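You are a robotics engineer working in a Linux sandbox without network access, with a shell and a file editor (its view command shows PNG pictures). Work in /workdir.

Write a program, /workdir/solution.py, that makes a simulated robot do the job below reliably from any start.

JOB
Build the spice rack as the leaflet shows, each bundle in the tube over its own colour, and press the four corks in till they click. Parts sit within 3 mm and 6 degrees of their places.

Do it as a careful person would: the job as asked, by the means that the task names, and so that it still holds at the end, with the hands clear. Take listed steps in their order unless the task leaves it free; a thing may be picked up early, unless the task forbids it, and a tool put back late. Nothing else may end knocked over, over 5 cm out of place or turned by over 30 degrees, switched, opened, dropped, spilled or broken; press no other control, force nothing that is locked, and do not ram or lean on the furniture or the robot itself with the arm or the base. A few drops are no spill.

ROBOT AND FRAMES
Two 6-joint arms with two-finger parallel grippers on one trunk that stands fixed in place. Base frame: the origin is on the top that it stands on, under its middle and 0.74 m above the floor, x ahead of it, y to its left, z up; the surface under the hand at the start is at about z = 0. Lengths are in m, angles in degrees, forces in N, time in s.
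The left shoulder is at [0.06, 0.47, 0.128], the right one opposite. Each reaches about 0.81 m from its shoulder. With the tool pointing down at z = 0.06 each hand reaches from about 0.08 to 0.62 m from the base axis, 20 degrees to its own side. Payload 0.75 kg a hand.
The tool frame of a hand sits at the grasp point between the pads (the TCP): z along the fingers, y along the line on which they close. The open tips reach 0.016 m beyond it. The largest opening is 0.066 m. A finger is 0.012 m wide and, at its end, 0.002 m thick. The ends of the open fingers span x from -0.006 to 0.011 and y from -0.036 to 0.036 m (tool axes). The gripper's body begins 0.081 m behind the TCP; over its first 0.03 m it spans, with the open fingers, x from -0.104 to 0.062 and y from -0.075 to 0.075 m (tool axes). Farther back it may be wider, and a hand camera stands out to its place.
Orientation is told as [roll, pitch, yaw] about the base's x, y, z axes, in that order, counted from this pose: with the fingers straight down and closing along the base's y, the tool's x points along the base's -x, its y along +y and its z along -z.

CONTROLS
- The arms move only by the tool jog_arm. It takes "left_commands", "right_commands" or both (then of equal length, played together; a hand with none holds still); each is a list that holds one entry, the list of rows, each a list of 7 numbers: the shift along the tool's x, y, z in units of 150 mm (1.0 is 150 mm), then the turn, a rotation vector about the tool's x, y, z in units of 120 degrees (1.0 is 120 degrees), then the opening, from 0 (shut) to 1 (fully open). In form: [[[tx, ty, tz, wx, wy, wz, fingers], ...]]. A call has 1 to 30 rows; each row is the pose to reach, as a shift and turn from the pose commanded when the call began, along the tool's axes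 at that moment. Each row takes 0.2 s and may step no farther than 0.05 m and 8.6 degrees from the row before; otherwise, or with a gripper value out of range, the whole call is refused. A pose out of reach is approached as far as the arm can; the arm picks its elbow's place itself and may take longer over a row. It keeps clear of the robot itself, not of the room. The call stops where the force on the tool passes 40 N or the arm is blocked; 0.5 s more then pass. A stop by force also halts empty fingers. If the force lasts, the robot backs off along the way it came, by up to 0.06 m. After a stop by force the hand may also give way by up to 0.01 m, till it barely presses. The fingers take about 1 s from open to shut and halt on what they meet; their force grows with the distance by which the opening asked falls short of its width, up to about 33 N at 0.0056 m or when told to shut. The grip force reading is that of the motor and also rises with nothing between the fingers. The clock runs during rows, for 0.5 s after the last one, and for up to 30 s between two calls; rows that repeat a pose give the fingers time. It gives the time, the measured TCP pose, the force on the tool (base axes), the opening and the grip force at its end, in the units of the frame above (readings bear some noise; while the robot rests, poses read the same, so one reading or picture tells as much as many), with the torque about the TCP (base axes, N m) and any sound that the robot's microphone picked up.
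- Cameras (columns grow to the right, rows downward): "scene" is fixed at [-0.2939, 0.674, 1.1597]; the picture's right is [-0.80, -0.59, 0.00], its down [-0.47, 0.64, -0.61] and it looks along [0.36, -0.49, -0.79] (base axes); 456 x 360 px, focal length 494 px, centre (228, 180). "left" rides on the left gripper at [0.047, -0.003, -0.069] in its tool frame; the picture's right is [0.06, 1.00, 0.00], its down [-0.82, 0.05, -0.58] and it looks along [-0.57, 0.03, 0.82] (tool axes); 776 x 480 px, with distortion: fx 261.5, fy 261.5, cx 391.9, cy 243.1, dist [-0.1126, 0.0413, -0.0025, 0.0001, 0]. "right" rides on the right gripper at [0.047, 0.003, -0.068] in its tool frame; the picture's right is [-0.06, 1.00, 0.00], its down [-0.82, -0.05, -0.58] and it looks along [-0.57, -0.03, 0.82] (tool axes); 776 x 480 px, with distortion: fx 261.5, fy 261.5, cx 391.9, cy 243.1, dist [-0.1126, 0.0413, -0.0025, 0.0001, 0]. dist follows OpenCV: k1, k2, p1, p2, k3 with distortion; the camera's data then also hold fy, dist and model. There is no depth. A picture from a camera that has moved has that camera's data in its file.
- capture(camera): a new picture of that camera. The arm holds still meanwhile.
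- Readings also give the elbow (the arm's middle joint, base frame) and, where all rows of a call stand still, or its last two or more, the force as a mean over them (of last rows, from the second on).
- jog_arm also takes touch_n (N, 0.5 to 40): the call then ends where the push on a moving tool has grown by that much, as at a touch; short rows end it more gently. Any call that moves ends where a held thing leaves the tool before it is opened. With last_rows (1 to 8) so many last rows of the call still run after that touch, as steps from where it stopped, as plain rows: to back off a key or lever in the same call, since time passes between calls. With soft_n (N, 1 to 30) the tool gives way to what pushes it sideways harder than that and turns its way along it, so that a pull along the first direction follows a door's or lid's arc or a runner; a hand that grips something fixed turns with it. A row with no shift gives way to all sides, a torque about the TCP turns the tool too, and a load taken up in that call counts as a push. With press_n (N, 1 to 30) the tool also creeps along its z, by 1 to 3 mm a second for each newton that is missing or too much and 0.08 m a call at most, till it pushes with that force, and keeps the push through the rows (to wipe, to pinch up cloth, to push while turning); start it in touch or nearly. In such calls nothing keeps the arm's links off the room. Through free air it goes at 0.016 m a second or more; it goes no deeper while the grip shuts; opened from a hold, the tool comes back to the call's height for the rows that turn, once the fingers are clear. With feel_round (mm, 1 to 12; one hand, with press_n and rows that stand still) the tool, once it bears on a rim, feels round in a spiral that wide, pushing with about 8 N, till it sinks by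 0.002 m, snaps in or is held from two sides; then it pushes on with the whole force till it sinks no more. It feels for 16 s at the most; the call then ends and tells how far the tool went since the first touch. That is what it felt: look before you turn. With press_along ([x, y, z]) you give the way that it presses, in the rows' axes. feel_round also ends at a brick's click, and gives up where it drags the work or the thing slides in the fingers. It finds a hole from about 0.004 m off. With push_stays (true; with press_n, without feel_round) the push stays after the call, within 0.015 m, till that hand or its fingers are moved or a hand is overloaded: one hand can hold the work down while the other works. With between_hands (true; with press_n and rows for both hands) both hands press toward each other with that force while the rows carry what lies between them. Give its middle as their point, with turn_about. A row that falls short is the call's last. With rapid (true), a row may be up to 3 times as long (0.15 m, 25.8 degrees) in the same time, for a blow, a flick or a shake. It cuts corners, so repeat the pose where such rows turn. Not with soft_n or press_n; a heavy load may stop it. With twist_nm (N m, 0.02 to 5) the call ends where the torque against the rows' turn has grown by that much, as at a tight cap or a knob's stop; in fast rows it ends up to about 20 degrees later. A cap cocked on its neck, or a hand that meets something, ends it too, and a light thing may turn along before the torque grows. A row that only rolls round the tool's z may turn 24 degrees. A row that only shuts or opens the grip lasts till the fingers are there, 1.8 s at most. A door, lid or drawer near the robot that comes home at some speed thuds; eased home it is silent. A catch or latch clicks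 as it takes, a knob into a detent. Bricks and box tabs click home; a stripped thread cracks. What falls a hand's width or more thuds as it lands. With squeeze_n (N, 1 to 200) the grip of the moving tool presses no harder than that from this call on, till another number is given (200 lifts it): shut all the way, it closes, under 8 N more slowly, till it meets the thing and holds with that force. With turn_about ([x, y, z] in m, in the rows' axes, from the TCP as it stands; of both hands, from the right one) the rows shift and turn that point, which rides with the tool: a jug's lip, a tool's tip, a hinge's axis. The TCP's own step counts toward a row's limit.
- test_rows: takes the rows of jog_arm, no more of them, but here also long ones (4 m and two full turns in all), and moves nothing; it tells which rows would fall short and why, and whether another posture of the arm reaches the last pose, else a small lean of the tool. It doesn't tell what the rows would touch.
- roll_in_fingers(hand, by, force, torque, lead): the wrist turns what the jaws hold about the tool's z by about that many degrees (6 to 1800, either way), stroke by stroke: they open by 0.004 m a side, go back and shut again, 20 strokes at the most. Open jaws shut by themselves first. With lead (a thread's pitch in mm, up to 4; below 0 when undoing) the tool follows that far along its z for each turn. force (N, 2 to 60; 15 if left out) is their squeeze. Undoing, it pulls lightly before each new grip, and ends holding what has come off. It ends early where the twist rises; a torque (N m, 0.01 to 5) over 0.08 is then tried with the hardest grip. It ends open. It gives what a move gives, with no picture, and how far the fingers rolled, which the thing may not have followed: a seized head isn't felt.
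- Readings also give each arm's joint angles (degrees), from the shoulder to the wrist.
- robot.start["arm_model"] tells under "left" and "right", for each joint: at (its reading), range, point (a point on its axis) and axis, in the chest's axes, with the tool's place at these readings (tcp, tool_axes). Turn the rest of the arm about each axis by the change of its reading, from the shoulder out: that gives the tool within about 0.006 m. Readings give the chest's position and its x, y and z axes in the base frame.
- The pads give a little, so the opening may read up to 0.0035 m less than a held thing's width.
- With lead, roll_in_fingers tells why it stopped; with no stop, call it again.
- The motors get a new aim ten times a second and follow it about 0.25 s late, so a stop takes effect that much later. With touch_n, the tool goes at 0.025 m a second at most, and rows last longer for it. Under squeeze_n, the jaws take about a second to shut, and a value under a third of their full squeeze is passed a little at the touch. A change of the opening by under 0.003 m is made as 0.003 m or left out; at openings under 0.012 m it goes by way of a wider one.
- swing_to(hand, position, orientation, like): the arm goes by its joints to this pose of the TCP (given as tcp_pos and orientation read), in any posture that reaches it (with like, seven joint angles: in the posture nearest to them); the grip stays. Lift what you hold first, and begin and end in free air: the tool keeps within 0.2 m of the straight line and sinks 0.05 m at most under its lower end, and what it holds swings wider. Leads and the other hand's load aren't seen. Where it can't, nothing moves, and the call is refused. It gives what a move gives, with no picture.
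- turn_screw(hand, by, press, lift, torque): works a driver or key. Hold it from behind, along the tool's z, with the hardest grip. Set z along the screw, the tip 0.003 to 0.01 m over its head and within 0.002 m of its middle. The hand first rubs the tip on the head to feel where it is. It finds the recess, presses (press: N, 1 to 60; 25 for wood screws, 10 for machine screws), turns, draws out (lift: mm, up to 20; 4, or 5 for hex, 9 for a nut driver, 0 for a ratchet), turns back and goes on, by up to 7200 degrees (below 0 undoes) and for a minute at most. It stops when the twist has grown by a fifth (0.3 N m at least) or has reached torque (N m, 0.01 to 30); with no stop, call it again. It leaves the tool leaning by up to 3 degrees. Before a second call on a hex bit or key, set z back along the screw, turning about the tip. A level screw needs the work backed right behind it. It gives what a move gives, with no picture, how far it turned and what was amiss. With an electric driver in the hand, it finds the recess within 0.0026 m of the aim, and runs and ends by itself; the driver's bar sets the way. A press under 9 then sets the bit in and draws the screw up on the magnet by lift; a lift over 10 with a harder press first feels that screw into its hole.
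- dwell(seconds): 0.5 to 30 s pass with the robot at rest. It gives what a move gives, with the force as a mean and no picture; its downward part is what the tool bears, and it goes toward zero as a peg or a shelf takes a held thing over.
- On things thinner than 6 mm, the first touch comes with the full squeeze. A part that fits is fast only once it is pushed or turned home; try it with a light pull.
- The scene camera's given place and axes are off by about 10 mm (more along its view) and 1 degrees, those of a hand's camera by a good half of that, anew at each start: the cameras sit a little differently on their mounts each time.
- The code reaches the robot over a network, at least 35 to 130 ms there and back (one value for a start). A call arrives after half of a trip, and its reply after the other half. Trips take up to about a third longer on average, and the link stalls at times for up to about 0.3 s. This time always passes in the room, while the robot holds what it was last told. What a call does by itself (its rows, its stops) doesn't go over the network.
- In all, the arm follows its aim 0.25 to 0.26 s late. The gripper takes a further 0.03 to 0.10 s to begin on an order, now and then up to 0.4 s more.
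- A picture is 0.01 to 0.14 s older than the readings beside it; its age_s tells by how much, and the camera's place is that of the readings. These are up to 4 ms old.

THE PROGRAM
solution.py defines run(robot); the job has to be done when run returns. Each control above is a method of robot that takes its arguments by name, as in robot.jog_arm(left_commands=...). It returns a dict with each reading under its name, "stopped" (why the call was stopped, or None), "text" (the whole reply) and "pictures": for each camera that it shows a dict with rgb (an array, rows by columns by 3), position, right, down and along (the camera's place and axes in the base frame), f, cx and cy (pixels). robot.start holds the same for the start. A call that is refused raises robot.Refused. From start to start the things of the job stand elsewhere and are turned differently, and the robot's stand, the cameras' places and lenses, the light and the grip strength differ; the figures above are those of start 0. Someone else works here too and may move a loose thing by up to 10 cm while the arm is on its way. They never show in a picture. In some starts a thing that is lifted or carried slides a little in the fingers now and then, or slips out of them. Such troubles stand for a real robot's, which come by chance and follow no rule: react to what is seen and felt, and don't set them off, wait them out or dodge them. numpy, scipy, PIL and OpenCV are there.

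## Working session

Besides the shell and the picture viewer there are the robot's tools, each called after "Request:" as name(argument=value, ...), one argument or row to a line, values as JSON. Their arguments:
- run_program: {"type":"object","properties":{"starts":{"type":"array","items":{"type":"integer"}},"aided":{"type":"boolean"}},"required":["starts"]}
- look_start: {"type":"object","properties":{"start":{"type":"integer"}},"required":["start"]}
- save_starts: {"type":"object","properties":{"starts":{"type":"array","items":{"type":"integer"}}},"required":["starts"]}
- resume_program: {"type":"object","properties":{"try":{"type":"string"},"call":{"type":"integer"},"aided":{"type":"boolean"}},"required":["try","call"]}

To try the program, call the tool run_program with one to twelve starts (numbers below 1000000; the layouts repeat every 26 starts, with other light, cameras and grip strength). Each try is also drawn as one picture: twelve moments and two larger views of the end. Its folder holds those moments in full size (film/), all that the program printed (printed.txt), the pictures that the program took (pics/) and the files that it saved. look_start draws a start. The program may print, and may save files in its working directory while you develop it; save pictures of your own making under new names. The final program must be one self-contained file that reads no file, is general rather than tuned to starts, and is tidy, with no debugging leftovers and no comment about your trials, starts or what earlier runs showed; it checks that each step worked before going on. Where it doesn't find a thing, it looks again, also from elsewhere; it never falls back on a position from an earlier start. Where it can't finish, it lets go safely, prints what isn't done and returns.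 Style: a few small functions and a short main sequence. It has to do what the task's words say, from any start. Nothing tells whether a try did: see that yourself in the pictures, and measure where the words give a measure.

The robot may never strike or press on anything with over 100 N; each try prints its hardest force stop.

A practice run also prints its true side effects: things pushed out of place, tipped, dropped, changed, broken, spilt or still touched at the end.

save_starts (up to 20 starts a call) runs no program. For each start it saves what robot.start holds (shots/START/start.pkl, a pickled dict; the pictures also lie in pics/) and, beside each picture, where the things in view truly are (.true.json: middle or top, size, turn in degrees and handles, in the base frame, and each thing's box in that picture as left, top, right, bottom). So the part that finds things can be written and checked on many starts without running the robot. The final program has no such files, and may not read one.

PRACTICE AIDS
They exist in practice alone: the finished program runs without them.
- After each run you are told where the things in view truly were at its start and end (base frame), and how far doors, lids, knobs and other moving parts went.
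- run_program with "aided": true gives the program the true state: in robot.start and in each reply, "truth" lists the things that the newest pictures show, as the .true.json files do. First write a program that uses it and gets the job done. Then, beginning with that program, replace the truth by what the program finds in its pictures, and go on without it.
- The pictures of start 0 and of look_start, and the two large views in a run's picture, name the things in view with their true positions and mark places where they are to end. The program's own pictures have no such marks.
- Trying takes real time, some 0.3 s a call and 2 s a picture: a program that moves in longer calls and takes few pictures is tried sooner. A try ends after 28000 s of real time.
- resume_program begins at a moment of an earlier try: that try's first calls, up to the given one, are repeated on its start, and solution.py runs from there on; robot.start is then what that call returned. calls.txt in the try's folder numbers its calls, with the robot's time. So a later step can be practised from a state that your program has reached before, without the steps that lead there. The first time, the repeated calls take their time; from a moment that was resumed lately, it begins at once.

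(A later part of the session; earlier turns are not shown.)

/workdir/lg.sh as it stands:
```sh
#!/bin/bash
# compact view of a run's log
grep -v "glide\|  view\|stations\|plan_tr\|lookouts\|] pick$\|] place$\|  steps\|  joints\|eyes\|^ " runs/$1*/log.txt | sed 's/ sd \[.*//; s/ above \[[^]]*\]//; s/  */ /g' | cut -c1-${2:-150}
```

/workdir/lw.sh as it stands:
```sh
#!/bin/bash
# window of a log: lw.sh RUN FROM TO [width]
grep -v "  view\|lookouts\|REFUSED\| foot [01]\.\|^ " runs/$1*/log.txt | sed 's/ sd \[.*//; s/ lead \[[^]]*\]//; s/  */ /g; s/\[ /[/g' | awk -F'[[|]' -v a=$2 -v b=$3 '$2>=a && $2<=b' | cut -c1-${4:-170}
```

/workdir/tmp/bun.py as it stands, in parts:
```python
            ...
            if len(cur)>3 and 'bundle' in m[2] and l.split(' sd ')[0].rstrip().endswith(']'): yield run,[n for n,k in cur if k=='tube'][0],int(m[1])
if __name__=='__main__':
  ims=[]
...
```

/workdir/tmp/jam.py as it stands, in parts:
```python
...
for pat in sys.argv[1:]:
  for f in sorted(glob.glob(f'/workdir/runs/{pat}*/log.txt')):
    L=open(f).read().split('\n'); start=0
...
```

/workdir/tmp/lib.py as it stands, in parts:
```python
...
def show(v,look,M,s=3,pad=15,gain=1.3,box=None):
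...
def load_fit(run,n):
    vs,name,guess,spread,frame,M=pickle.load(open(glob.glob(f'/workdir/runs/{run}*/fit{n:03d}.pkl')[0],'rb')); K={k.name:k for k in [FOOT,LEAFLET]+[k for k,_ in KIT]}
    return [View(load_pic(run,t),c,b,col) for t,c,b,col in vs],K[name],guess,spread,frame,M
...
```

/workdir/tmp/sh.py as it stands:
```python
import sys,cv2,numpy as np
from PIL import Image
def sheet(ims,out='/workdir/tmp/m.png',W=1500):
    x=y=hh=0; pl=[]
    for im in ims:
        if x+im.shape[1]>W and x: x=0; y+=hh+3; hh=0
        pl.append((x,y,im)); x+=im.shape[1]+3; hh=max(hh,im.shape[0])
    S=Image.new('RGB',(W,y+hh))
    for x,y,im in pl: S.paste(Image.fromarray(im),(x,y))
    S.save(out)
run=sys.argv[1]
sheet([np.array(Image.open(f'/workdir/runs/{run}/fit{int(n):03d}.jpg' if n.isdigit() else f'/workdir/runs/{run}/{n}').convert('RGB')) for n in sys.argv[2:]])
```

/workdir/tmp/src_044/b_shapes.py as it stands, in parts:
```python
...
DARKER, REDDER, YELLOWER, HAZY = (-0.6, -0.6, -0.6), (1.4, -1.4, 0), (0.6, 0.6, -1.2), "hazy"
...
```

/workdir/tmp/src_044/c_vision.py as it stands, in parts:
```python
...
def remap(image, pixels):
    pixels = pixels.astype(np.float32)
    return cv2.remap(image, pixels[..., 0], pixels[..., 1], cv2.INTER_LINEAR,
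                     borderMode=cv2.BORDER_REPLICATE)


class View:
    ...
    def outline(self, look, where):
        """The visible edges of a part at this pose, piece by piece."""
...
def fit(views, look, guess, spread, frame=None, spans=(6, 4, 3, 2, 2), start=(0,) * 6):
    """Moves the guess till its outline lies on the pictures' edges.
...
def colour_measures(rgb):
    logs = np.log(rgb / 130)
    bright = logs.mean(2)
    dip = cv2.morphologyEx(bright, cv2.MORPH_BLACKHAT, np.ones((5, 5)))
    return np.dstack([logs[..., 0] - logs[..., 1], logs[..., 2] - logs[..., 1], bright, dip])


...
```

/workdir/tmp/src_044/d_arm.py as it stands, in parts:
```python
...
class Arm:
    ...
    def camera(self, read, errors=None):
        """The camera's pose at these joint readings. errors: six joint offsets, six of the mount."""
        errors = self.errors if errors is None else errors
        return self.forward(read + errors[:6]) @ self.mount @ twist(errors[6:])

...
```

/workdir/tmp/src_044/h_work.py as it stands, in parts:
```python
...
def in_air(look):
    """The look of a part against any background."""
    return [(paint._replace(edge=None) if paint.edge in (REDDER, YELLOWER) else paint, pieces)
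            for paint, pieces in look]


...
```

```bash
cd /workdir && ./lg.sh 044_start6 170 | grep -v "LOWER True\|REFUSED" | sed -n '/^\[651\|^\[64[0-9]/,$p' | head -50 | cut -c1-150; python tmp/sh.py 044_start6 $(grep -o "fit#[0-9]* \(cork\|tube\)" runs/044_start6/log.txt | tail -n 15 | grep -o "[0-9]*" | head -15)
```

```text
[640|1556] PECK dip 10 True [-0.4 -0. -6. ]
[644|1564] fit#137 foot 0.68 d [-0.1 -0.3 -0.1] [-0.1 0. 0.1] 
[644|1564] fit#138 foot 0.72 d [ 0.1 -0.2 -0.1] [-0.1 -0. -0. ] 
[644|1564] fit#139 cork 1.00 d [-0.4 -0.8 0.6] [-0.3 0.4 0. ] 100
[650|1571] fit#140 foot 0.75 d [-0.4 -0.2 0. ] [-0.1 0.1 0.1] 
[650|1571] fit#141 foot 0.64 d [-0.1 -0.5 -0.2] [-0.2 0. 0.1] 
[650|1571] fit#142 cork 0.65 d [ 0.9 0.5 -1.5] [0.4 1.1 0. ] 
[650|1572] plan cork -69 right cost 3.2 open 45 from [ 578.3 -419.5 14.1] toolz [-0.5 8.2 -5.7] toolx [-0.4 5.7 8.2] grip [-6.6 -0. 25.6]
[654|1577] fit#143 cork 0.39 d [-0.8 0.5 0. ] [0. 0. 0.1] 
[668|1597] fit#144 foot 0.57 d [ 0.2 -0.1 0.1] [-0. -0.1 -0. ] 
[668|1597] fit#145 foot 0.00 d [0. 0. 0.] [ 0. 0. -0.] 
[668|1597] fit#146 cork 0.66 d [0.4 0.3 6.1] [-13.9 -0.4 -0.1] 61 60 64 54 62 49 61 44 66
[668|1598] fit#147 tube 0.42 d [0.4 0.9 0.3] [-0. -0. -0.] 
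[670|1610] PECK dip 10 False [ 0.6 3.5 -0.9]
[675|1617] fit#148 foot 0.00 d [0. 0. 0.] [ 0. 0. -0.] 
[675|1617] fit#149 foot 0.57 d [ 0.2 -0.1 0.1] [-0.1 -0.1 0. ] 
[675|1617] fit#150 cork 0.56 d [-0.6 -4.4 0.2] [-16.5 -0.9 0.1] 50 52 49 45 49 45 50 47 56
[675|1617] fit#151 tube 0.51 d [0.4 0.9 0.9] [-0.1 -0.2 0. ] 
[677|1636] PECK dip 10 False [ 2.9 -1.7 0.1]
[682|1642] fit#152 foot 0.47 d [ 0.2 -0.1 0.1] [-0. -0.1 0. ] 
[682|1642] fit#153 foot 0.00 d [0. 0. 0.] [ 0. 0. -0.] 
[682|1643] fit#154 cork 0.50 d [-1. 5.2 4.2] [16.9 2. 0.5] 45 46 44 50 47 46 45 50 46
[682|1643] fit#155 tube 0.48 d [0.3 1. 0.9] [0.2 0. 0. ] 
[684|1657] PECK dip 10 False [0.8 2. 1.3]
[689|1663] fit#156 foot 0.00 d [0. 0. 0.] [ 0. 0. -0.] 
[689|1663] fit#157 foot 0.53 d [ 0.1 -0.2 0.1] [-0.1 -0. -0. ] 
[689|1663] fit#158 cork 0.55 d [ 0.9 -6.5 -1.9] [-17.8 -1.6 -0.3] 43 43 44 45 36 47 39 50 55
[689|1664] fit#159 tube 0.47 d [0.4 0.7 0.3] [ 0. -0. 0.] 
[692|1683] PECK dip 10 False [ 2.2 -1.8 0.9]
[697|1690] fit#160 foot 0.47 d [ 0.1 -0.1 0.1] [-0. -0. 0.] 
[697|1690] fit#161 foot 0.00 d [0. 0. 0.] [ 0. 0. -0.] 
[697|1690] fit#162 cork 0.59 d [ 0.5 -7. -3.5] [-14.4 -0.4 -0.5] 42 44 40 54 38 53 59 50 50
[697|1690] fit#163 tube 0.46 d [ 0.6 0.5 -0.3] [-0.1 -0.2 -0. ] 
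[699|1702] PECK dip 10 False [ 2. -2.9 -3.2]
[704|1708] fit#164 foot 0.00 d [0. 0. 0.] [ 0. 0. -0.] 
[704|1708] fit#165 foot 0.57 d [ 0.2 -0.2 0.1] [-0.1 -0.1 0. ] 
[704|1709] fit#166 cork 0.59 d [-0.1 -6.9 -0.5] [-16. -0.7 -0.3] 57 44 57 51 56 45 59 48 59
[704|1709] fit#167 tube 0.42 d [0.4 0.7 0.9] [ 0. -0. -0.] 
[708|1725] PECK dip 10 True [-0.1 -0.4 -6.7]
[712|1732] fit#168 foot 0.47 d [ 0.1 -0. 0. ] [-0. -0. 0.] 
[712|1732] fit#169 foot 0.00 d [0. 0. 0.] [ 0. 0. -0.] 
[712|1732] fit#170 cork 0.76 d [-0.4 2.8 3.5] [-4.2 -0.5 -0.3] 64 53 76
[717|1739] fit#171 foot 0.00 d [0. 0. 0.] [ 0. 0. -0.] 
[717|1739] fit#172 foot 0.50 d [ 0.2 -0.1 0.1] [-0. -0.1 0. ] 
[717|1739] fit#173 cork 0.59 d [ 1.3 -7.1 -1.4] [-16.4 -0.6 -0.7] 55 52 57 48 58 41 56 48 59
[717|1739] fit#174 tube 0.48 d [0.3 1.4 1. ] [ 0. -0.3 0. ] 
[720|1755] PECK dip 10 False [ 2.1 -0.8 7.3]
[727|1773] fit#175 foot 0.23 d [ 0. 0.4 -0. ] [ 0.2 -0. 0.1] 
[727|1773] fit#176 foot 0.00 d [0. 0. 0.] [ 0. 0. -0.] 
[727|1773] fit#177 cork 0.56 d [-0.5 2.9 6.4] [2.6 0.3 0.1] 45 47 51 56 52 49 44 53 43
```

View /workdir/tmp/m.png

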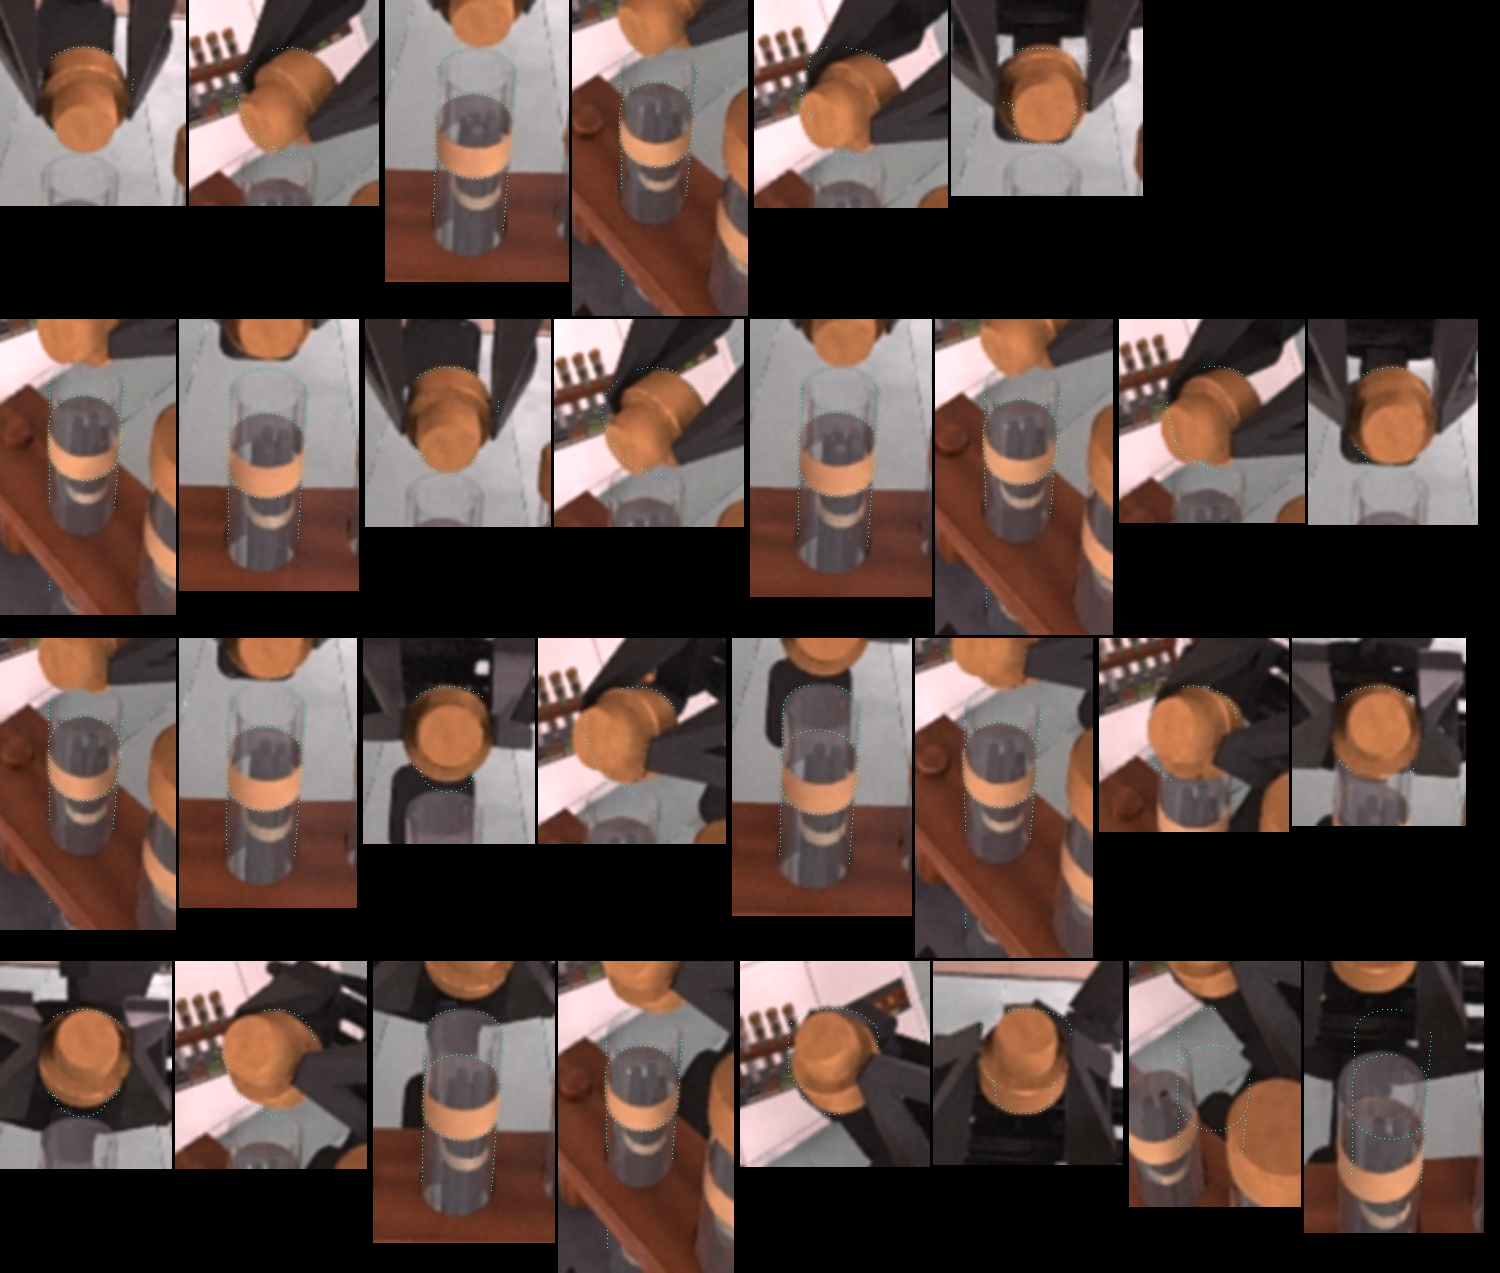

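```bash
cd /workdir && grep "cork[0-9]" runs/044_start6/log.txt | cut -c1-330; ./lw.sh 044_start6 650 668 200;  ./lw.sh 044_start4 600 680 200 | grep -A14 "plan cork" | tail -n 22; python - <<'E'
import cv2,numpy as np
a=cv2.imread('/workdir/runs/044_start6/pics/654_right.png'); print(a.shape)
b=cv2.imread('/workdir/runs/044_start6/fit143.jpg')
b=cv2.resize(b,None,fx=2,fy=2); a[:b.shape[0],:b.shape[1]]=b[:480]
cv2.imwrite('/workdir/tmp/m.png',a)
E
```

```text
[95|242] foot339,-40 leaf660,-74 rail205,219 post386,284 post226,-443 cork355,90/1.0 cork284,272/1.0 cork578,-420/0.3 cork403,-449/1.0 vani273,-371 cinn440,-243 lemo442,-281 veti459,-374 tube313,-172 tube232,-277 tube471,-322 tube279,-330
[650|1571] fit#142 cork 0.65 d [0.9 0.5 -1.5] [0.4 1.1 0. ] 
[650|1572] plan cork -69 right cost 3.2 open 45 from [578.3 -419.5 14.1] above [10. 28. 80. -12. 63. 52.] toolz [-0.5 8.2 -5.7] toolx [-0.4 5.7 8.2] grip [-6.6 -0. 25.6]
[654|1577] fit#143 cork 0.39 d [-0.8 0.5 0. ] [0. 0. 0.1] 
[656|1578] glide r z54.4 err [0. 0.5 0.5] [0.1 -0.2 0.2] w44.9 
[657|1579] glide r z24.4 err [0.4 -0.2 1.1] [-0.1 -0.1 -0.1] w44.9 
[659|1582] glide r z84.4 err [-0.5 -0.3 -1.7] [-0. -0.2 -0.3] tip [-0.5 -0.4 -1.7] z 68.6 w27.7 
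[663|1588] glide r z212.3 err [-0.3 0.1 1.5] [-0. 0. 0.1] tip [-0.3 0.1 1.5] z 188.5 w27.7 
[665|1594] eyes [array([1. , 149.9, 119.4]), array([-92.2, 85.7, 144.3])]
[668|1597] fit#146 cork 0.66 d [0.4 0.3 6.1] [-13.9 -0.4 -0.1] 61 60 64 54 62 49 61 44 66
[668|1598] fit#147 tube 0.42 d [0.4 0.9 0.3] [-0. -0. -0.] 
[642|1580] fit#150 cork 0.93 d [0.8 1.4 0.4] [-1.5 -0.3 -0. ] 93
[642|1580] fit#151 tube 0.60 d [0.7 0.6 0.3] [0.2 0.2 0. ] 
[643|1582] glide l z204.3 err [-0.2 -1.6 -0.5] [0.1 -0.1 0.2] tip [-0.1 -1.5 -0.5] z 178.3 w27.2 
[644|1583] glide l z204.3 err [-1.3 0.2 -1.1] [-0.1 0.1 0.1] tip [-1.3 0.2 -1.1] z 177.7 w27.2 
[646|1602] glide l z192.4 err [0.1 -0.1 0.5] [-0. -0.1 -0. ] tip [0.2 -0.2 0.5] z 166.3 w27.2 
[646|1602] PECK dip 10 True [0.2 -0.2 -6.5]
[647|1605] glide l z187.4 err [0.6 -1.2 1.3] [-0.1 -0.1 0.1] tip [0.6 -1.2 1.3] z 162.1 w27.2 
[647|1605] LOWER True [0.6 -1.2 -0.7]
--
[656|1620] plan cork -23 right cost 3.1 open 45 from [598.8 -414.3 14.1] above [7. 28. 78. -2. 58. 7.] toolz [-3.1 7.6 -5.7] toolx [-2.2 5.3 8.2] grip [-6.6 0. 25.6]
[661|1627] fit#158 cork 0.39 d [0.1 2.3 0. ] [0. 0. 0.1] 
[663|1628] glide r z54.4 err [0.8 -0. 0.9] [-0. -0.1 0.1] w45.0 
[664|1630] glide r z24.4 err [-0.2 0. -0.3] [0. -0.3 -0. ] w45.0 
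[666|1633] glide r z84.4 err [-0.3 -1. 1.4] [-0.3 0.4 -0.2] tip [-0.4 -1.1 1.3] z 74.5 w27.2 
[671|1640] glide r z211.3 err [1.1 1.1 -0.1] [0.1 0. 0. ] tip [1. 1.2 -0.1] z 186.9 w27.2 
[673|1647] eyes [array([4.2, 166.8, 118.2]), array([-105.1, 123.9, 117.4])]
[676|1651] fit#161 cork 0.64 d [-2.2 0.1 6.2] [-15.4 -6. 0.2] 62 54 52 52 51 50 58 46 64
[676|1651] fit#162 tube 0.49 d [-0.3 0.1 0.7] [0.2 -0.1 0. ] 
[677|1653] glide r z197.1 err [0. 0.9 0. ] [0. -0.2 -0.2] tip [0.1 0.9 0. ] z 179.4 w27.2 
[678|1666] PECK dip 10 False [-0.1 3.8 1. ]
[679|1668] glide r z199.0 err [-2.2 -1.2 -0.3] [0.1 0. 0.5] tip [-2.3 -1.2 -0.3] z 181.0 w27.2 
[680|1671] glide r z203.6 err [-1.2 -0.9 -0.9] [-0.1 -0.1 0. ] tip [-1.2 -0.9 -1. ] z 186.4 w27.2 [ WARN:0@0.010] global loadsave.cpp:275 findDecoder imread_('/workdir/runs/044_start6/pics/654_right.png'): can't open/read file: check file path/integrity
Traceback (most recent call last):
  File "<stdin>", line 2, in <module>
AttributeError: 'NoneType' object has no attribute 'shape'
```

View /workdir/tmp/m.png

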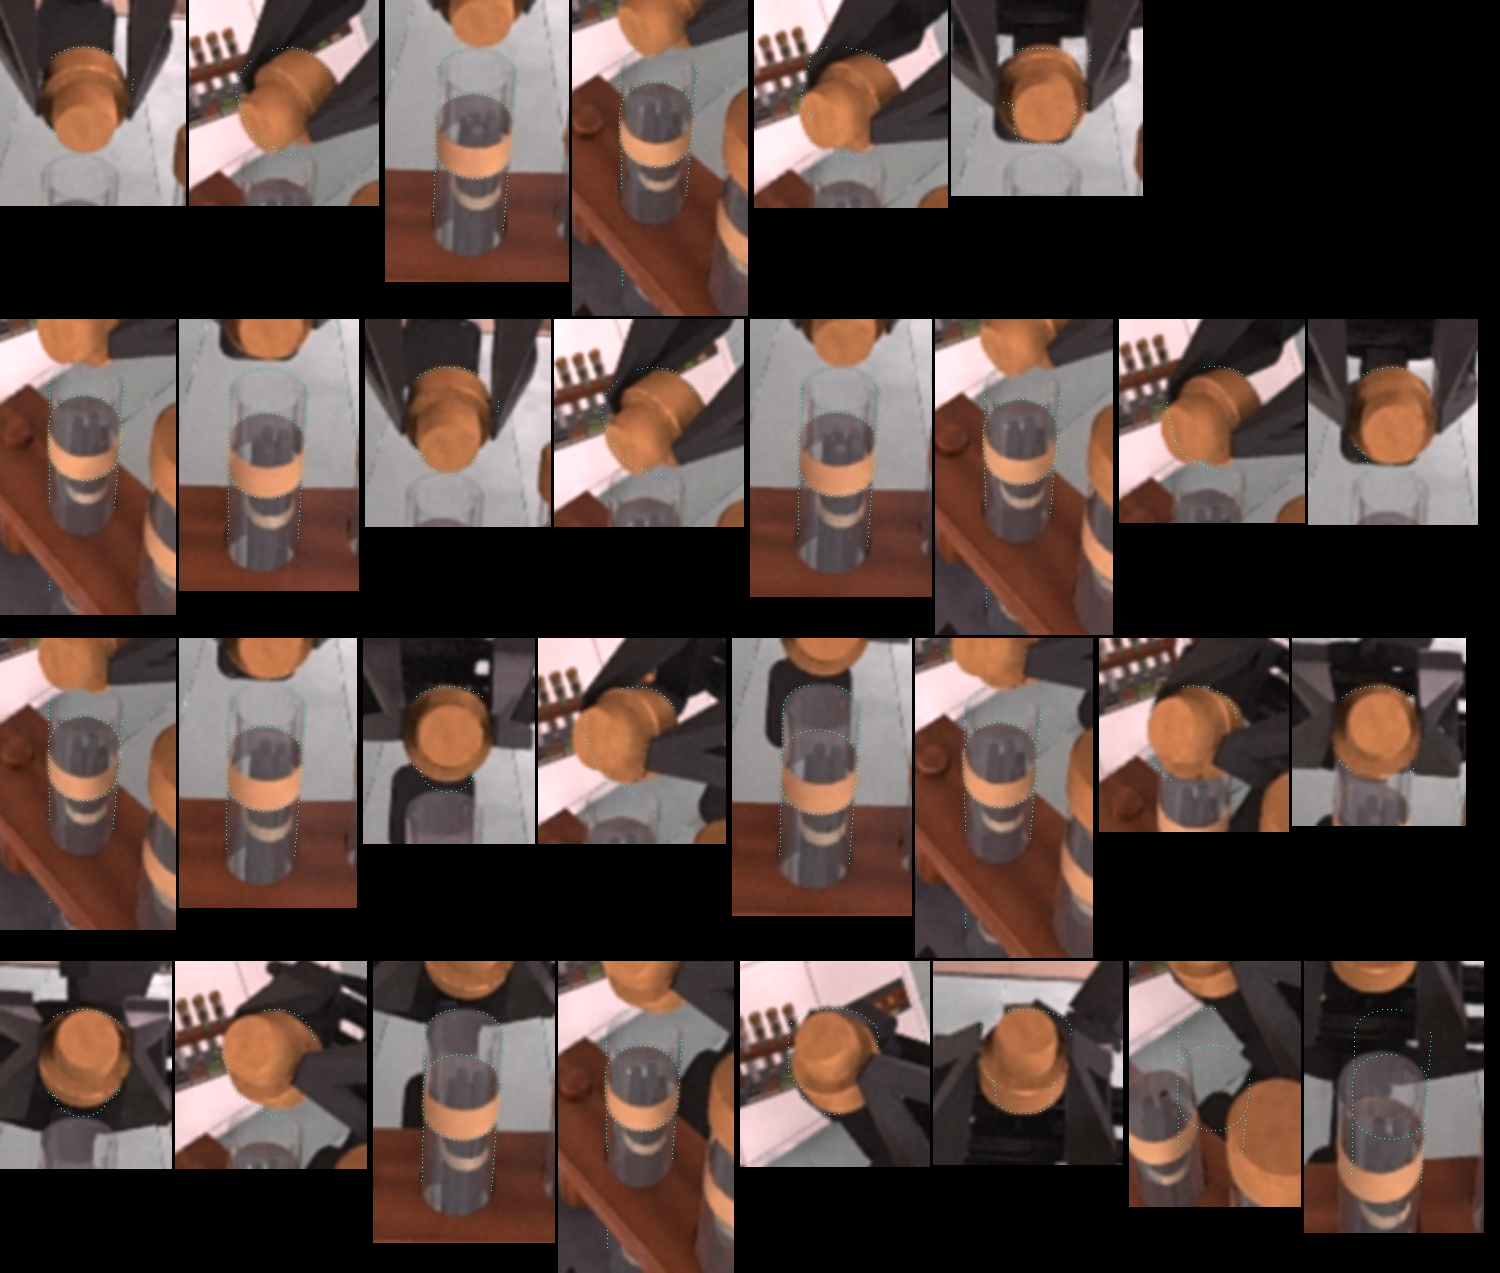

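```bash
cd /workdir && ./lg.sh 044_start5 170 | grep -v "LOWER True\|REFUSED\| foot [01]" | sed -n 5,32p | cut -c1-150; echo; ./lg.sh 044_start11 170 | grep -v "LOWER True\|REFUSED\| foot [01]" | sed -n 12,34p | cut -c1-130; echo;  ./lg.sh 044_start8 170 | grep -v "LOWER True\|REFUSED\| foot [01]\| tube 0" | grep -A16 "plan vanilla\|plan lemon" | cut -c1-110
```

```text
[88|232] bundle_order
[88|232] ['vanilla bundle', 'cinnamon bundle', 'lemongrass bundle', 'vetiver bundle']
[88|238] plan post -110 left cost 1.6 open 37 from [223.7 260.8 10.1] toolz [ 4.9 -8.3 -2.6] toolx [-1.3 2.2 -9.7] grip [-8. 0. 71.1]
[90|252] fit#1 post 0.92 d [ 0.2 1.4 -0. ] [-0. -0. 0.1] 
[105|278] fit#4 post 0.92 d [0.9 0.3 0. ] [ 0.1 -0.4 -0.4] 92
[107|289] PECK post 20 True [ 0.6 -0.2 -4.5]
[112|298] fit#8 post 0.91 d [-1. 0.6 -0.8] [ 0.5 0.7 -0.2] 91
[118|306] fit#11 post 0.89 d [-0.2 -0.3 -0.7] [ 0.3 0.1 -0. ] 
[118|306] plan post 110 right cost 1.9 open 37 from [ 237.3 -408.7 10. ] toolz [ 9.4 -2.4 -2.6] toolx [-2.5 0.6 -9.7] grip [-8.1 -0. 64.2]
[122|313] fit#12 post 0.00 d [-0. 0. 0.] [-0. 0. -0.] 
[122|313] TROUBLE the post is no longer where it lay
[122|313] free_hands
[123|314] follow_foot
[125|317] survey
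[145|351] rail330,303 post185,-411 cork494,-338/1.0 cork325,-427/1.0 cork216,12/1.0 cork406,52/1.0 vani199,-326 cinn382,-200 lemo390,-236 veti389,-335
[145|353] plan post 110 right cost 4.2 open 37 from [ 185.4 -411.4 9.8] toolz [ 1.9 -6.8 -7.1] toolx [ 1.9 -6.8 7.1] grip [-6.9 0. 68.9]
[149|367] fit#13 post 0.96 d [-0.2 1. 0.1] [-0. -0. 0.1] 
[168|398] fit#16 post 0.10 d [ 3.3 -18.9 6.2] [-15.9 -3.5 -0.2] 0 0 0 0 0 0 0 10 0
[168|398] TROUBLE the post cannot be made out in the fingers
[168|398] free_hands
[185|427] follow_foot
[187|430] survey
[207|464] rail329,303 post187,-411 cork325,-427/1.0 cork407,51/1.0 cork494,-338/1.0 cork216,12/1.0 vani199,-327 cinn382,-200 lemo390,-236 veti389,-334
[207|466] plan post 110 right cost 3.8 open 31 from [ 186.7 -411.3 9.7] toolz [ 6.2 -6. -5. ] toolx [-3.6 3.5 -8.7] grip [-8.3 0. 73.8]
[210|478] fit#17 post 0.97 d [ 0.4 0.2 -0. ] [-0. -0. 0.] 
[222|501] fit#20 post 0.95 d [ 0.8 -2.7 -0.3] [-2. -1.2 -0. ] 95
[224|511] PECK post 20 True [-0.5 -1.7 -5.3]
[229|519] fit#24 post 1.00 d [-1.3 -0.1 0.4] [ 0.4 0.9 -0.1] 100

[148|352] fit#11 post 0.97 d [-0.2 -0.4 -0.8] [ 0.1 -0. -0. ] 
[148|352] plan post 110 right cost 2.0 open 37 from [ 253.1 -360.5 10.2] toolz [ 9.4 -2.1 -2.6] toolx [-2.5 0.6 -9.7] grip [-7.9 -
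[154|360] fit#12 post 0.98 d [0.9 0.7 0. ] [0. 0. 0.9] 
[167|384] fit#15 post 0.92 d [-0.4 -0.9 0.8] [-0.2 0.1 -0. ] 92
[169|396] PECK post 20 False [ 0.6 0.7 -0.2]
[174|403] fit#19 post 0.92 d [ 1.1 -0. -0.1] [ 0.1 -0.9 -0. ] 92
[176|413] PECK post 20 True [-1.3 -0.5 -2.7]
[181|422] fit#23 post 0.57 d [ 3.2 -5.4 6.5] [ 0.1 -1.5 -0.4] 41 38 36 57 33 46 34 41 24
[186|431] fit#26 post 0.86 d [-3.5 4. -7.6] [0.2 1.2 0.4] 61 86
[188|441] PECK post 20 True [ 0.3 -2.4 -5.2]
[193|450] fit#30 post 0.34 d [-2.6 -0.2 -2.9] [ 0.9 1.6 -0.2] 34 34 32 34 31 34 24 22 20
[198|458] fit#33 post 0.89 d [2.3 1.8 4. ] [ 0.1 -1.5 0.2] 89
[200|468] PECK post 20 False [ 1.1 0.6 -0.2]
[205|476] fit#37 post 0.44 d [-4.9 -6.5 -8.5] [ 1.7 3.3 -1. ] 41 44 40 44 37 33 41 22 22
[208|486] PECK post 20 True [-0.5 -0.3 -4.3]
[210|490] LOWER False [1.7 0.3 5.7]
[216|499] fit#41 post 0.88 d [-0.2 7.4 7.9] [-1.2 0.6 1.4] 88
[218|509] PECK post 20 True [-1.4 -0.8 -4.7]
[223|517] fit#45 post 0.45 d [ 4.6 -4.9 -4.9] [ 0. -3.5 -0.3] 38 45 43 38 39 40 34 27 35
[228|527] fit#48 post 0.83 d [-3.9 5.4 5.8] [-0. 3. 0.5] 83
[231|538] PECK post 20 True [-0.6 -0.3 -4.6]
[236|546] fit#52 post 0.78 d [0.8 0.5 1.1] [-0.5 -0.8 0.1] 78
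[242|553] fit#55 post 0.91 d [-0.2 0.2 -0.4] [ 0.4 -0.1 0. ] 

[353|872] plan vanilla bundle -69 right cost 3.0 open 32 from [ 200.4 -340.6 7.7] toolz [ 8.4 2.3 -5. ] toolx 
[359|884] fit#72 vanilla bundle 0.61 d [-0.8 1.3 0. ] [ 0. -0. -0.6] 
[372|913] fit#75 vanilla bundle 0.68 d [-0.3 0.5 -1. ] [-0.3 0.1 0.1] 67 68 67 67 26 23 25 22 21
[374|926] PECK vanilla bundle 103 False [-0.6 0.4 -0.1]
[380|937] fit#79 vanilla bundle 0.64 d [-0.2 -0.5 -1.4] [ 0.4 0.3 -0.1] 59 59 60 64 27 19 23 23 14
[383|947] PECK vanilla bundle 103 False [-0.8 -0.8 -0.7]
[388|953] fit#83 vanilla bundle 0.65 d [-0.2 0.5 1.7] [ 0.2 -0. 0. ] 63 63 65 64 23 20 19 22 15
[390|962] PECK vanilla bundle 103 False [-0.1 -1.1 1. ]
[395|969] fit#87 vanilla bundle 0.62 d [ 0.3 0.2 -0.8] [-0.1 -0.3 0.1] 60 61 59 59 62 26 20 20 22
[397|977] PECK vanilla bundle 103 False [0.4 1. 2.4]
[402|984] fit#91 vanilla bundle 0.63 d [-0. 0.2 0.8] [-0. 0.3 0. ] 63 63 63 63 22 21 20 19 15
[405|995] PECK vanilla bundle 103 False [-0.6 -2.8 -1. ]
[410|1002] fit#95 vanilla bundle 0.68 d [ 0.1 -0.5 -0.3] [-0.4 0.1 0.1] 66 68 66 68 64 20 23 21 20
[413|1012] PECK vanilla bundle 103 False [ 1.2 -0.7 0.1]
[418|1019] fit#99 vanilla bundle 0.62 d [0.3 1. 0.6] [0.2 0. 0.1] 61 62 61 60 41 18 22 21 15
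[421|1029] PECK vanilla bundle 103 False [-1.1 -2.7 -1.7]
[427|1039] fit#103 vanilla bundle 0.62 d [-0.2 -0.3 -1.3] [-0.2 0.2 0. ] 62 62 62 62 22 20 22 19 16
--
[481|1144] plan lemongrass bundle 23 right cost 4.0 open 32 from [ 436.9 -233.1 7.5] toolz [ 8.4 -2.2 -5. ] to
[487|1151] fit#116 lemongrass bundle 0.35 d [-0.4 0.5 0. ] [-0. 0. 0.8] 
[501|1173] fit#119 lemongrass bundle 0.75 d [0.4 0.4 0.1] [0.2 0.2 0. ] 75 74 75 48 32 38 28 36 26
[503|1184] PECK lemongrass bundle 103 False [-0.7 -0.4 -1.9]
[508|1194] fit#123 lemongrass bundle 0.78 d [-0. 0.4 -0.5] [ 0.2 -0.2 -0. ] 78
[510|1206] PECK lemongrass bundle 103 False [-1.7 -2. -1.8]
[515|1215] fit#127 lemongrass bundle 0.77 d [-0.2 -1. -0.3] [-0.5 0.1 0.1] 77
[517|1226] PECK lemongrass bundle 103 False [-1.7 -1. -1.9]
[522|1234] fit#131 lemongrass bundle 0.76 d [-0.2 1. 0.3] [ 0.5 0.1 -0. ] 74 75 76
[525|1248] PECK lemongrass bundle 103 False [-2.4 -2.1 -0.3]
[530|1257] fit#135 lemongrass bundle 0.72 d [ 0.2 -1.7 0.2] [-0.4 0. -0.1] 72 72 70 52 45 39 39 30 28
[532|1268] PECK lemongrass bundle 103 False [-1.2 -2.1 -1.1]
[537|1276] fit#139 lemongrass bundle 0.76 d [-0.1 1.3 0.6] [ 0.3 -0.1 0.1] 76
[539|1289] PECK lemongrass bundle 103 False [-1.3 -2.6 -1.8]
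[544|1297] fit#143 lemongrass bundle 0.82 d [ 0.2 -0.2 -1. ] [ 0.1 -0.1 -0. ] 82
[546|1308] PECK lemongrass bundle 103 True [-0.8 -1.2 -2.9]
[561|1338] fit#147 lemongrass bundle 0.58 d [-2. -2. 1.8] [ 2.1 -2. -0. ] 
```

```bash
cd /workdir && python - <<'E'
import sys; sys.argv=['x','044_start5','16']
exec(open('tmp/sh.py').read().split('run=')[0])
f=lambda r,n: np.array(Image.open(f'/workdir/runs/044_start{r}/fit{n:03d}.jpg'))
import glob
p=sorted(glob.glob('/workdir/runs/044_start5/pics/16[0-9]*.png')); print(p)
sheet([f(5,16),f(11,19),f(11,23),f(11,30),f(11,37),f(11,45),f(6,4),f(8,75),f(8,76),f(8,119),f(8,120)])
E
grep -n "view" runs/044_start5/log.txt | sed -n 8,14p; ls runs/044_start5/pics/*.png | wc -l; ls runs/044_start5/p[0-9]*.pkl | wc -l; sed -n 20,60p tmp/lib.py
```

```text
['/workdir/runs/044_start5/pics/161_left.png', '/workdir/runs/044_start5/pics/163_left.png', '/workdir/runs/044_start5/pics/165_right.png', '/workdir/runs/044_start5/pics/167_right.png']
42:[122|313]   view 122_right
50:[149|367]   view 149_right
61:[166|396]   view 166_left
62:[168|398]   view 168_left
78:[210|478]   view 210_right
86:[220|498]   view 220_left
87:[222|501]   view 222_left
179
176
    for x,y,im in pl: S.paste(Image.fromarray(im),(x,y))
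    S.save(out)
def datasets(pat='runs/012_start*/log.pkl'):
    for f in sorted(glob.glob('/workdir/'+pat)):
        st,F,cal,LOG=pickle.load(open(f,'rb'))
        tf=[t for l in LOG[:10] for t in l['truth'] if 'foot' in t['name']][0]; d=np.r_[F[:2,3]-tf['centre'][:2],0]
        yield f.split('/')[3],st,F,cal,LOG,d
def fingers(T,w): return [(FINGER,T@pose(rot(Z*a))@shift(Y*w/2)) for a in(0,np.pi)]
def view(l,col=None,extra=[]):
    b=planes_of(fingers(l['T'][l['side']],l['w'][l['side']])+extra); b[...,3]-=.003
    return View(l['pic'],l['C'],b,col)
class FakeRobot:
    class Refused(Exception): pass
    def __init__(s,start): s.start=start
def restore(world,l):
    for a,r,w in zip(world.arms,l['read'],l['w']): a.read=r; a.width=w
    arm=[a for a in world.arms if a.side==l['side']][0]
    return arm,world.view_of(arm,l['pic'])
def load_world(run,state=None,n=5):
    f=sorted(glob.glob(f'/workdir/runs/{run}*/state_*.pkl'),key=lambda f:int(f.split('_')[-2]))[-1] if state is None else glob.glob(f'/workdir/runs/{run}*/state_{state}_*.pkl')[0]
    n=int(f.split('/')[3].split('start')[1].split('_')[0])%26
    world=World(FakeRobot(pickle.load(open(f'/workdir/shots/{n}/start.pkl','rb'))))
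    d=pickle.load(open(f,'rb')); K={k.name:k for k in [FOOT,LEAFLET]+[k for k,_ in KIT]}
    world.parts=[Part(K[n],p,h) for n,p,h in d['parts']]; world.foot=world.parts[0]; world.unseen=world.unseen if d['unseen'] else []
    world.built={(K[k],x):world.parts[i] for (k,x),i in d.get('built',{}).items()}
    for a,v,l in zip(world.arms,d['arms'],d['loads']): vars(a).update(v); a.load=None if l is None else world.parts[l]
    return world
def pic_path(run,tag):
    d=glob.glob(f'/workdir/runs/{run}*')[0]
    caps=[int(l.split()[0]) for l in open(d+'/calls.txt') if 'capture' in l]
    mine=sorted(glob.glob(d+'/p*_*.pkl'),key=lambda f:int(f.split('/p')[-1].split('_')[0])); pngs=sorted([f for f in glob.glob(d+'/pics/*.png') if '/000_' not in f],key=lambda f:int(f.split('/')[-1].split('_')[0]))
    return pngs[len(pngs)-len(mine)+mine.index(f'{d}/p{tag}.pkl')] if mine else f'{d}/pics/{tag}.png'
def load_pic(run,tag):
    import json
    f=pic_path(run,tag); p=json.load(open(f[:-3]+'json')); p['rgb']=cv2.imread(f)[...,::-1]; return p
def load_fit(run,n):
    vs,name,guess,spread,frame,M=pickle.load(open(glob.glob(f'/workdir/runs/{run}*/fit{n:03d}.pkl')[0],'rb')); K={k.name:k for k in [FOOT,LEAFLET]+[k for k,_ in KIT]}
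    return [View(load_pic(run,t),c,b,col) for t,c,b,col in vs],K[name],guess,spread,frame,M
def pic_view(world,run,tag):
    p=load_pic(run,tag); arm=world.arms['right' in tag]; T=camera_pose(p)@inv(arm.mount)
    arm.read=min(arm.postures(T,-1),key=lambda q:abs(q[3])); return world.view_of(arm,p)
```

View /workdir/tmp/m.png

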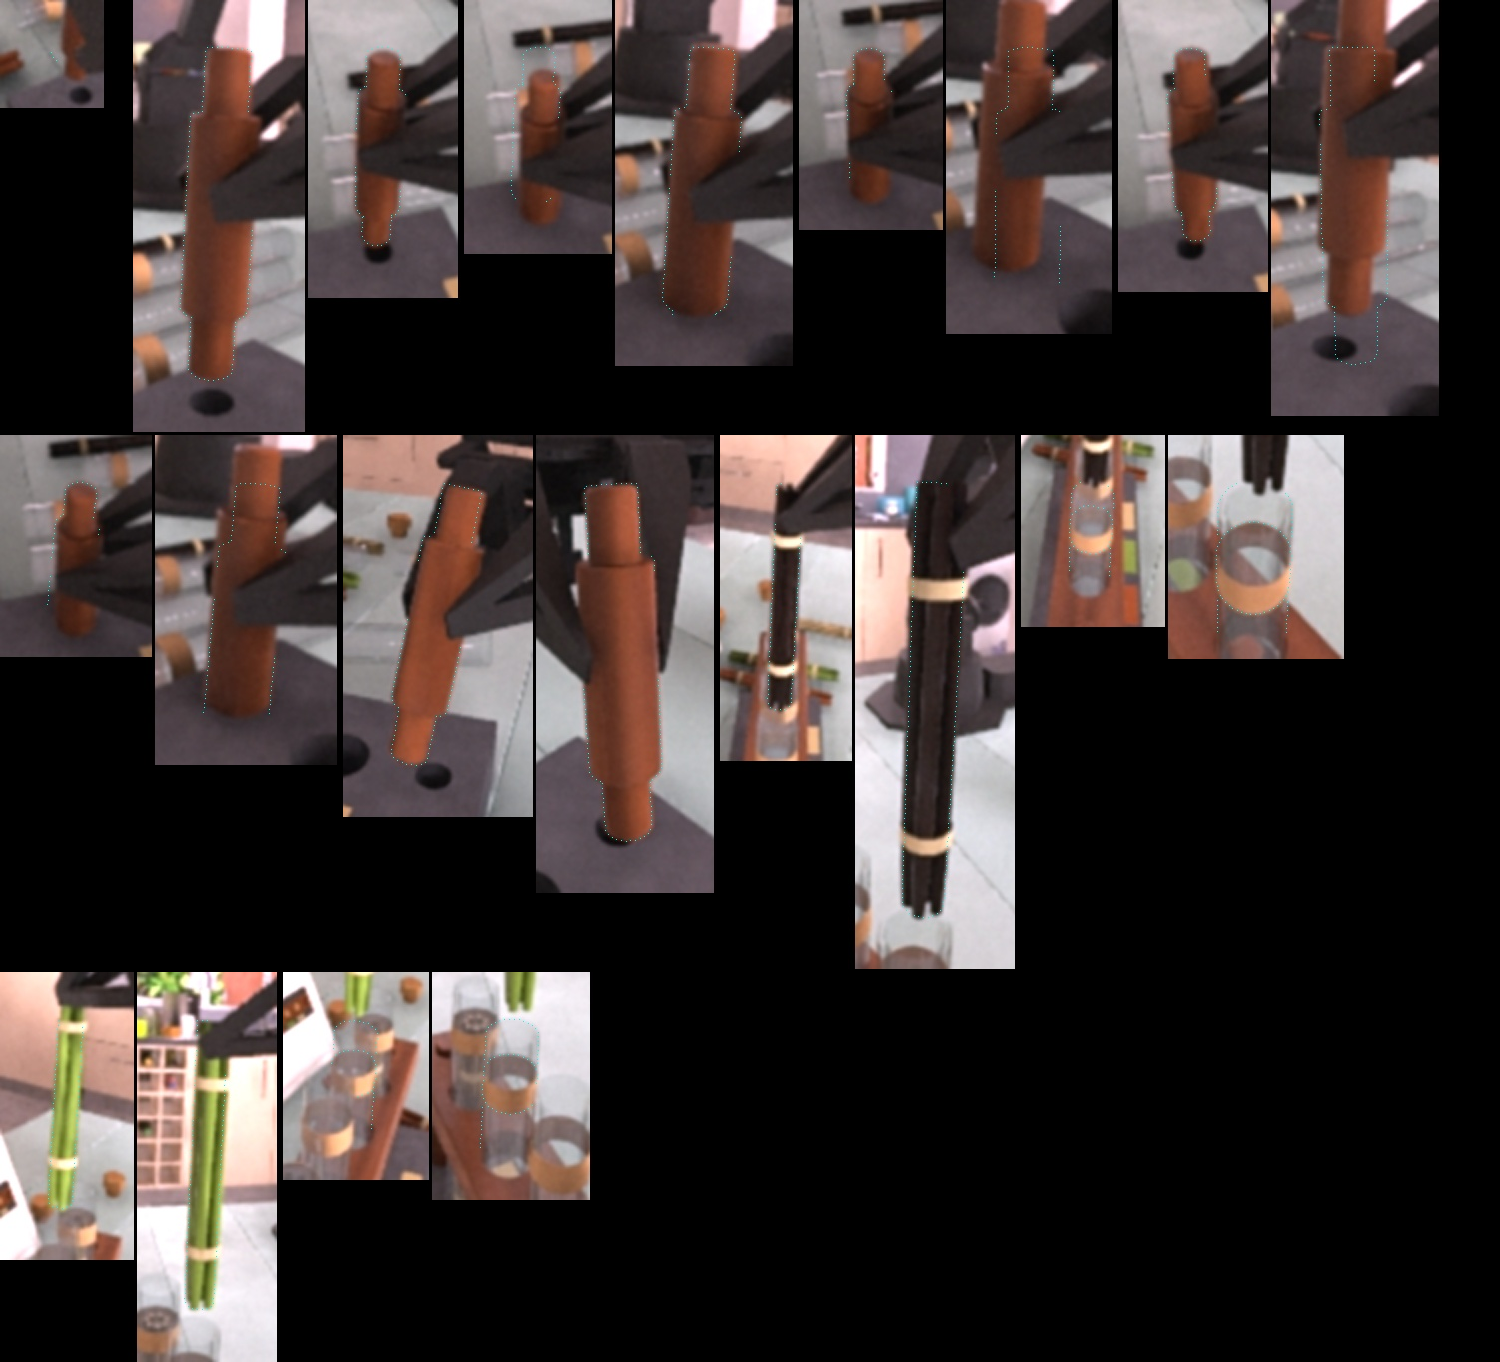

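```bash
cd /workdir/tmp && cat > held.py <<'E'
from lib import *
import re,functools,lib
@functools.lru_cache(None)
def _paths(run):
    d=glob.glob(f'/workdir/runs/{run}*')[0]
    mine=sorted(glob.glob(d+'/p*_*.pkl'),key=lambda f:int(f.split('/p')[-1].split('_')[0])); pngs=sorted([f for f in glob.glob(d+'/pics/*.png') if '/000_' not in f],key=lambda f:int(f.split('/')[-1].split('_')[0]))
    return {m.split('/p')[-1][:-4]:p for m,p in zip(mine,pngs[len(pngs)-len(mine):])}
lib.pic_path=lambda run,tag:_paths(run)[tag]
def cases(pats,kind=''):
    for pat in pats:
        for f in sorted(glob.glob(f'/workdir/runs/{pat}*/log.txt')):
            run=f.split('/')[3]
            for l in open(f):
                m=re.search(r'fit#(\d+) (\w+).*?\] \[.*?\] ((?:\d+ )+)sd',l)
                if m and kind in l: yield run+'/',int(m[1]),m[2]
def crop(v,look,M,s=1.5):
    im=show(v,look,M,s=s,pad=20); return im[::-1,::-1] if v.camera[2,1]>0 else im
def pair(vs,look,M,text,s=1.5):
    ims=[crop(v,look,M,s) for v in vs]; H=max(i.shape[0] for i in ims)
    im=np.ascontiguousarray(np.hstack([np.pad(i,((0,H-i.shape[0]),(0,1),(0,0))) for i in ims])); cv2.putText(im,text,(2,12),0,.45,(255,255,0),1); return im
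if __name__=='__main__':
    import collections
    cs=list(cases(['040','044'])); print(len(cs),collections.Counter(c[2] for c in cs))
    cols=collections.defaultdict(list)
    for run,n,name in cs:
        vs,kind,guess,tool,_,M=load_fit(run,n)
        if fit(vs,in_air(kind.look),M,(1,)*6,spans=(2,)).score<.6: continue
        for v in vs:
            for paint,pts,px,nrm in v.outline(kind.look,M):
                if paint.edge!=HAZY and paint.mean is not None:
                    cols[name].append(np.median(colour_measures(remap(v.rgb,(px-2.5*nrm)[None]))[0],0))
    for k,c in cols.items(): print(k,len(c),*np.percentile(c,[2,16,50,84,98],axis=0)[:,:3].T)
E
python held.py
```

```text
359 Counter({'cork': 116, 'tube': 68, 'post': 60, 'rail': 37, 'vanilla': 30, 'vetiver': 18, 'lemongrass': 16, 'cinnamon': 14})Traceback (most recent call last):
  File "/workdir/tmp/held.py", line 26, in <module>
    vs,kind,guess,tool,_,M=load_fit(run,n)
                           ~~~~~~~~^^^^^^^
  File "/workdir/tmp/lib.py", line 56, in load_fit
    vs,name,guess,spread,frame,M=pickle.load(open(glob.glob(f'/workdir/runs/{run}*/fit{n:03d}.pkl')[0],'rb')); K={k.name:k for k in [FOOT,LEAFLET]+[k for k,_ in KIT]}
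                                                  ~~~~~~~~~~~~~~~~~~~~~~~~~~~~~~~~~~~~~~~~~~~~~~~~~^^^
IndexError: list index out of range
```

```bash
cd /workdir/tmp && sed -i "s#yield run+'/',#yield run,#; s#glob.glob(f'/workdir/runs/{run}\*')\[0\]#f'/workdir/runs/{run}'#" held.py && sed -i "s#glob.glob(f'/workdir/runs/{run}\*/fit{n:03d}.pkl')\[0\]#sorted(glob.glob(f'/workdir/runs/{run}*/fit{n:03d}.pkl'))[0]#" lib.py && python held.py
```

```text
359 Counter({'cork': 116, 'tube': 68, 'post': 60, 'rail': 37, 'vanilla': 30, 'vetiver': 18, 'lemongrass': 16, 'cinnamon': 14})
post 220 [0.46 0.54 0.58 0.62 0.65] [-0.38 -0.34 -0.3  -0.25 -0.17] [-1.37 -1.14 -0.96 -0.78 -0.53]
rail 74 [0.45 0.53 0.56 0.58 0.6 ] [-0.36 -0.33 -0.28 -0.25 -0.17] [-1.03 -0.94 -0.82 -0.7  -0.61]
tube 96 [0.2  0.32 0.35 0.38 0.39] [-0.33 -0.31 -0.3  -0.24 -0.05] [-0.63 -0.49 -0.29 -0.08  0.03]
lemongrass 22 [-0.1  -0.1  -0.07 -0.04 -0.04] [-0.78 -0.76 -0.75 -0.71 -0.7 ] [-0.83 -0.79 -0.55 -0.24 -0.17]
cinnamon 28 [0.62 0.64 0.69 0.71 0.72] [-0.56 -0.55 -0.49 -0.39 -0.37] [-1.04 -0.97 -0.82 -0.66 -0.55]
vetiver 14 [0.18 0.21 0.26 0.27 0.28] [-0.34 -0.32 -0.31 -0.1  -0.04] [-0.57 -0.43 -0.24  0.15  0.2 ]
cork 329 [0.29 0.42 0.45 0.47 0.49] [-0.48 -0.45 -0.42 -0.37 -0.21] [-1.08 -0.92 -0.68 -0.4  -0.1 ]
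vanilla 26 [0.21 0.24 0.26 0.33 0.34] [-0.12 -0.11 -0.08 -0.05 -0.03] [-1.82 -1.79 -1.54 -1.43 -1.23]
```

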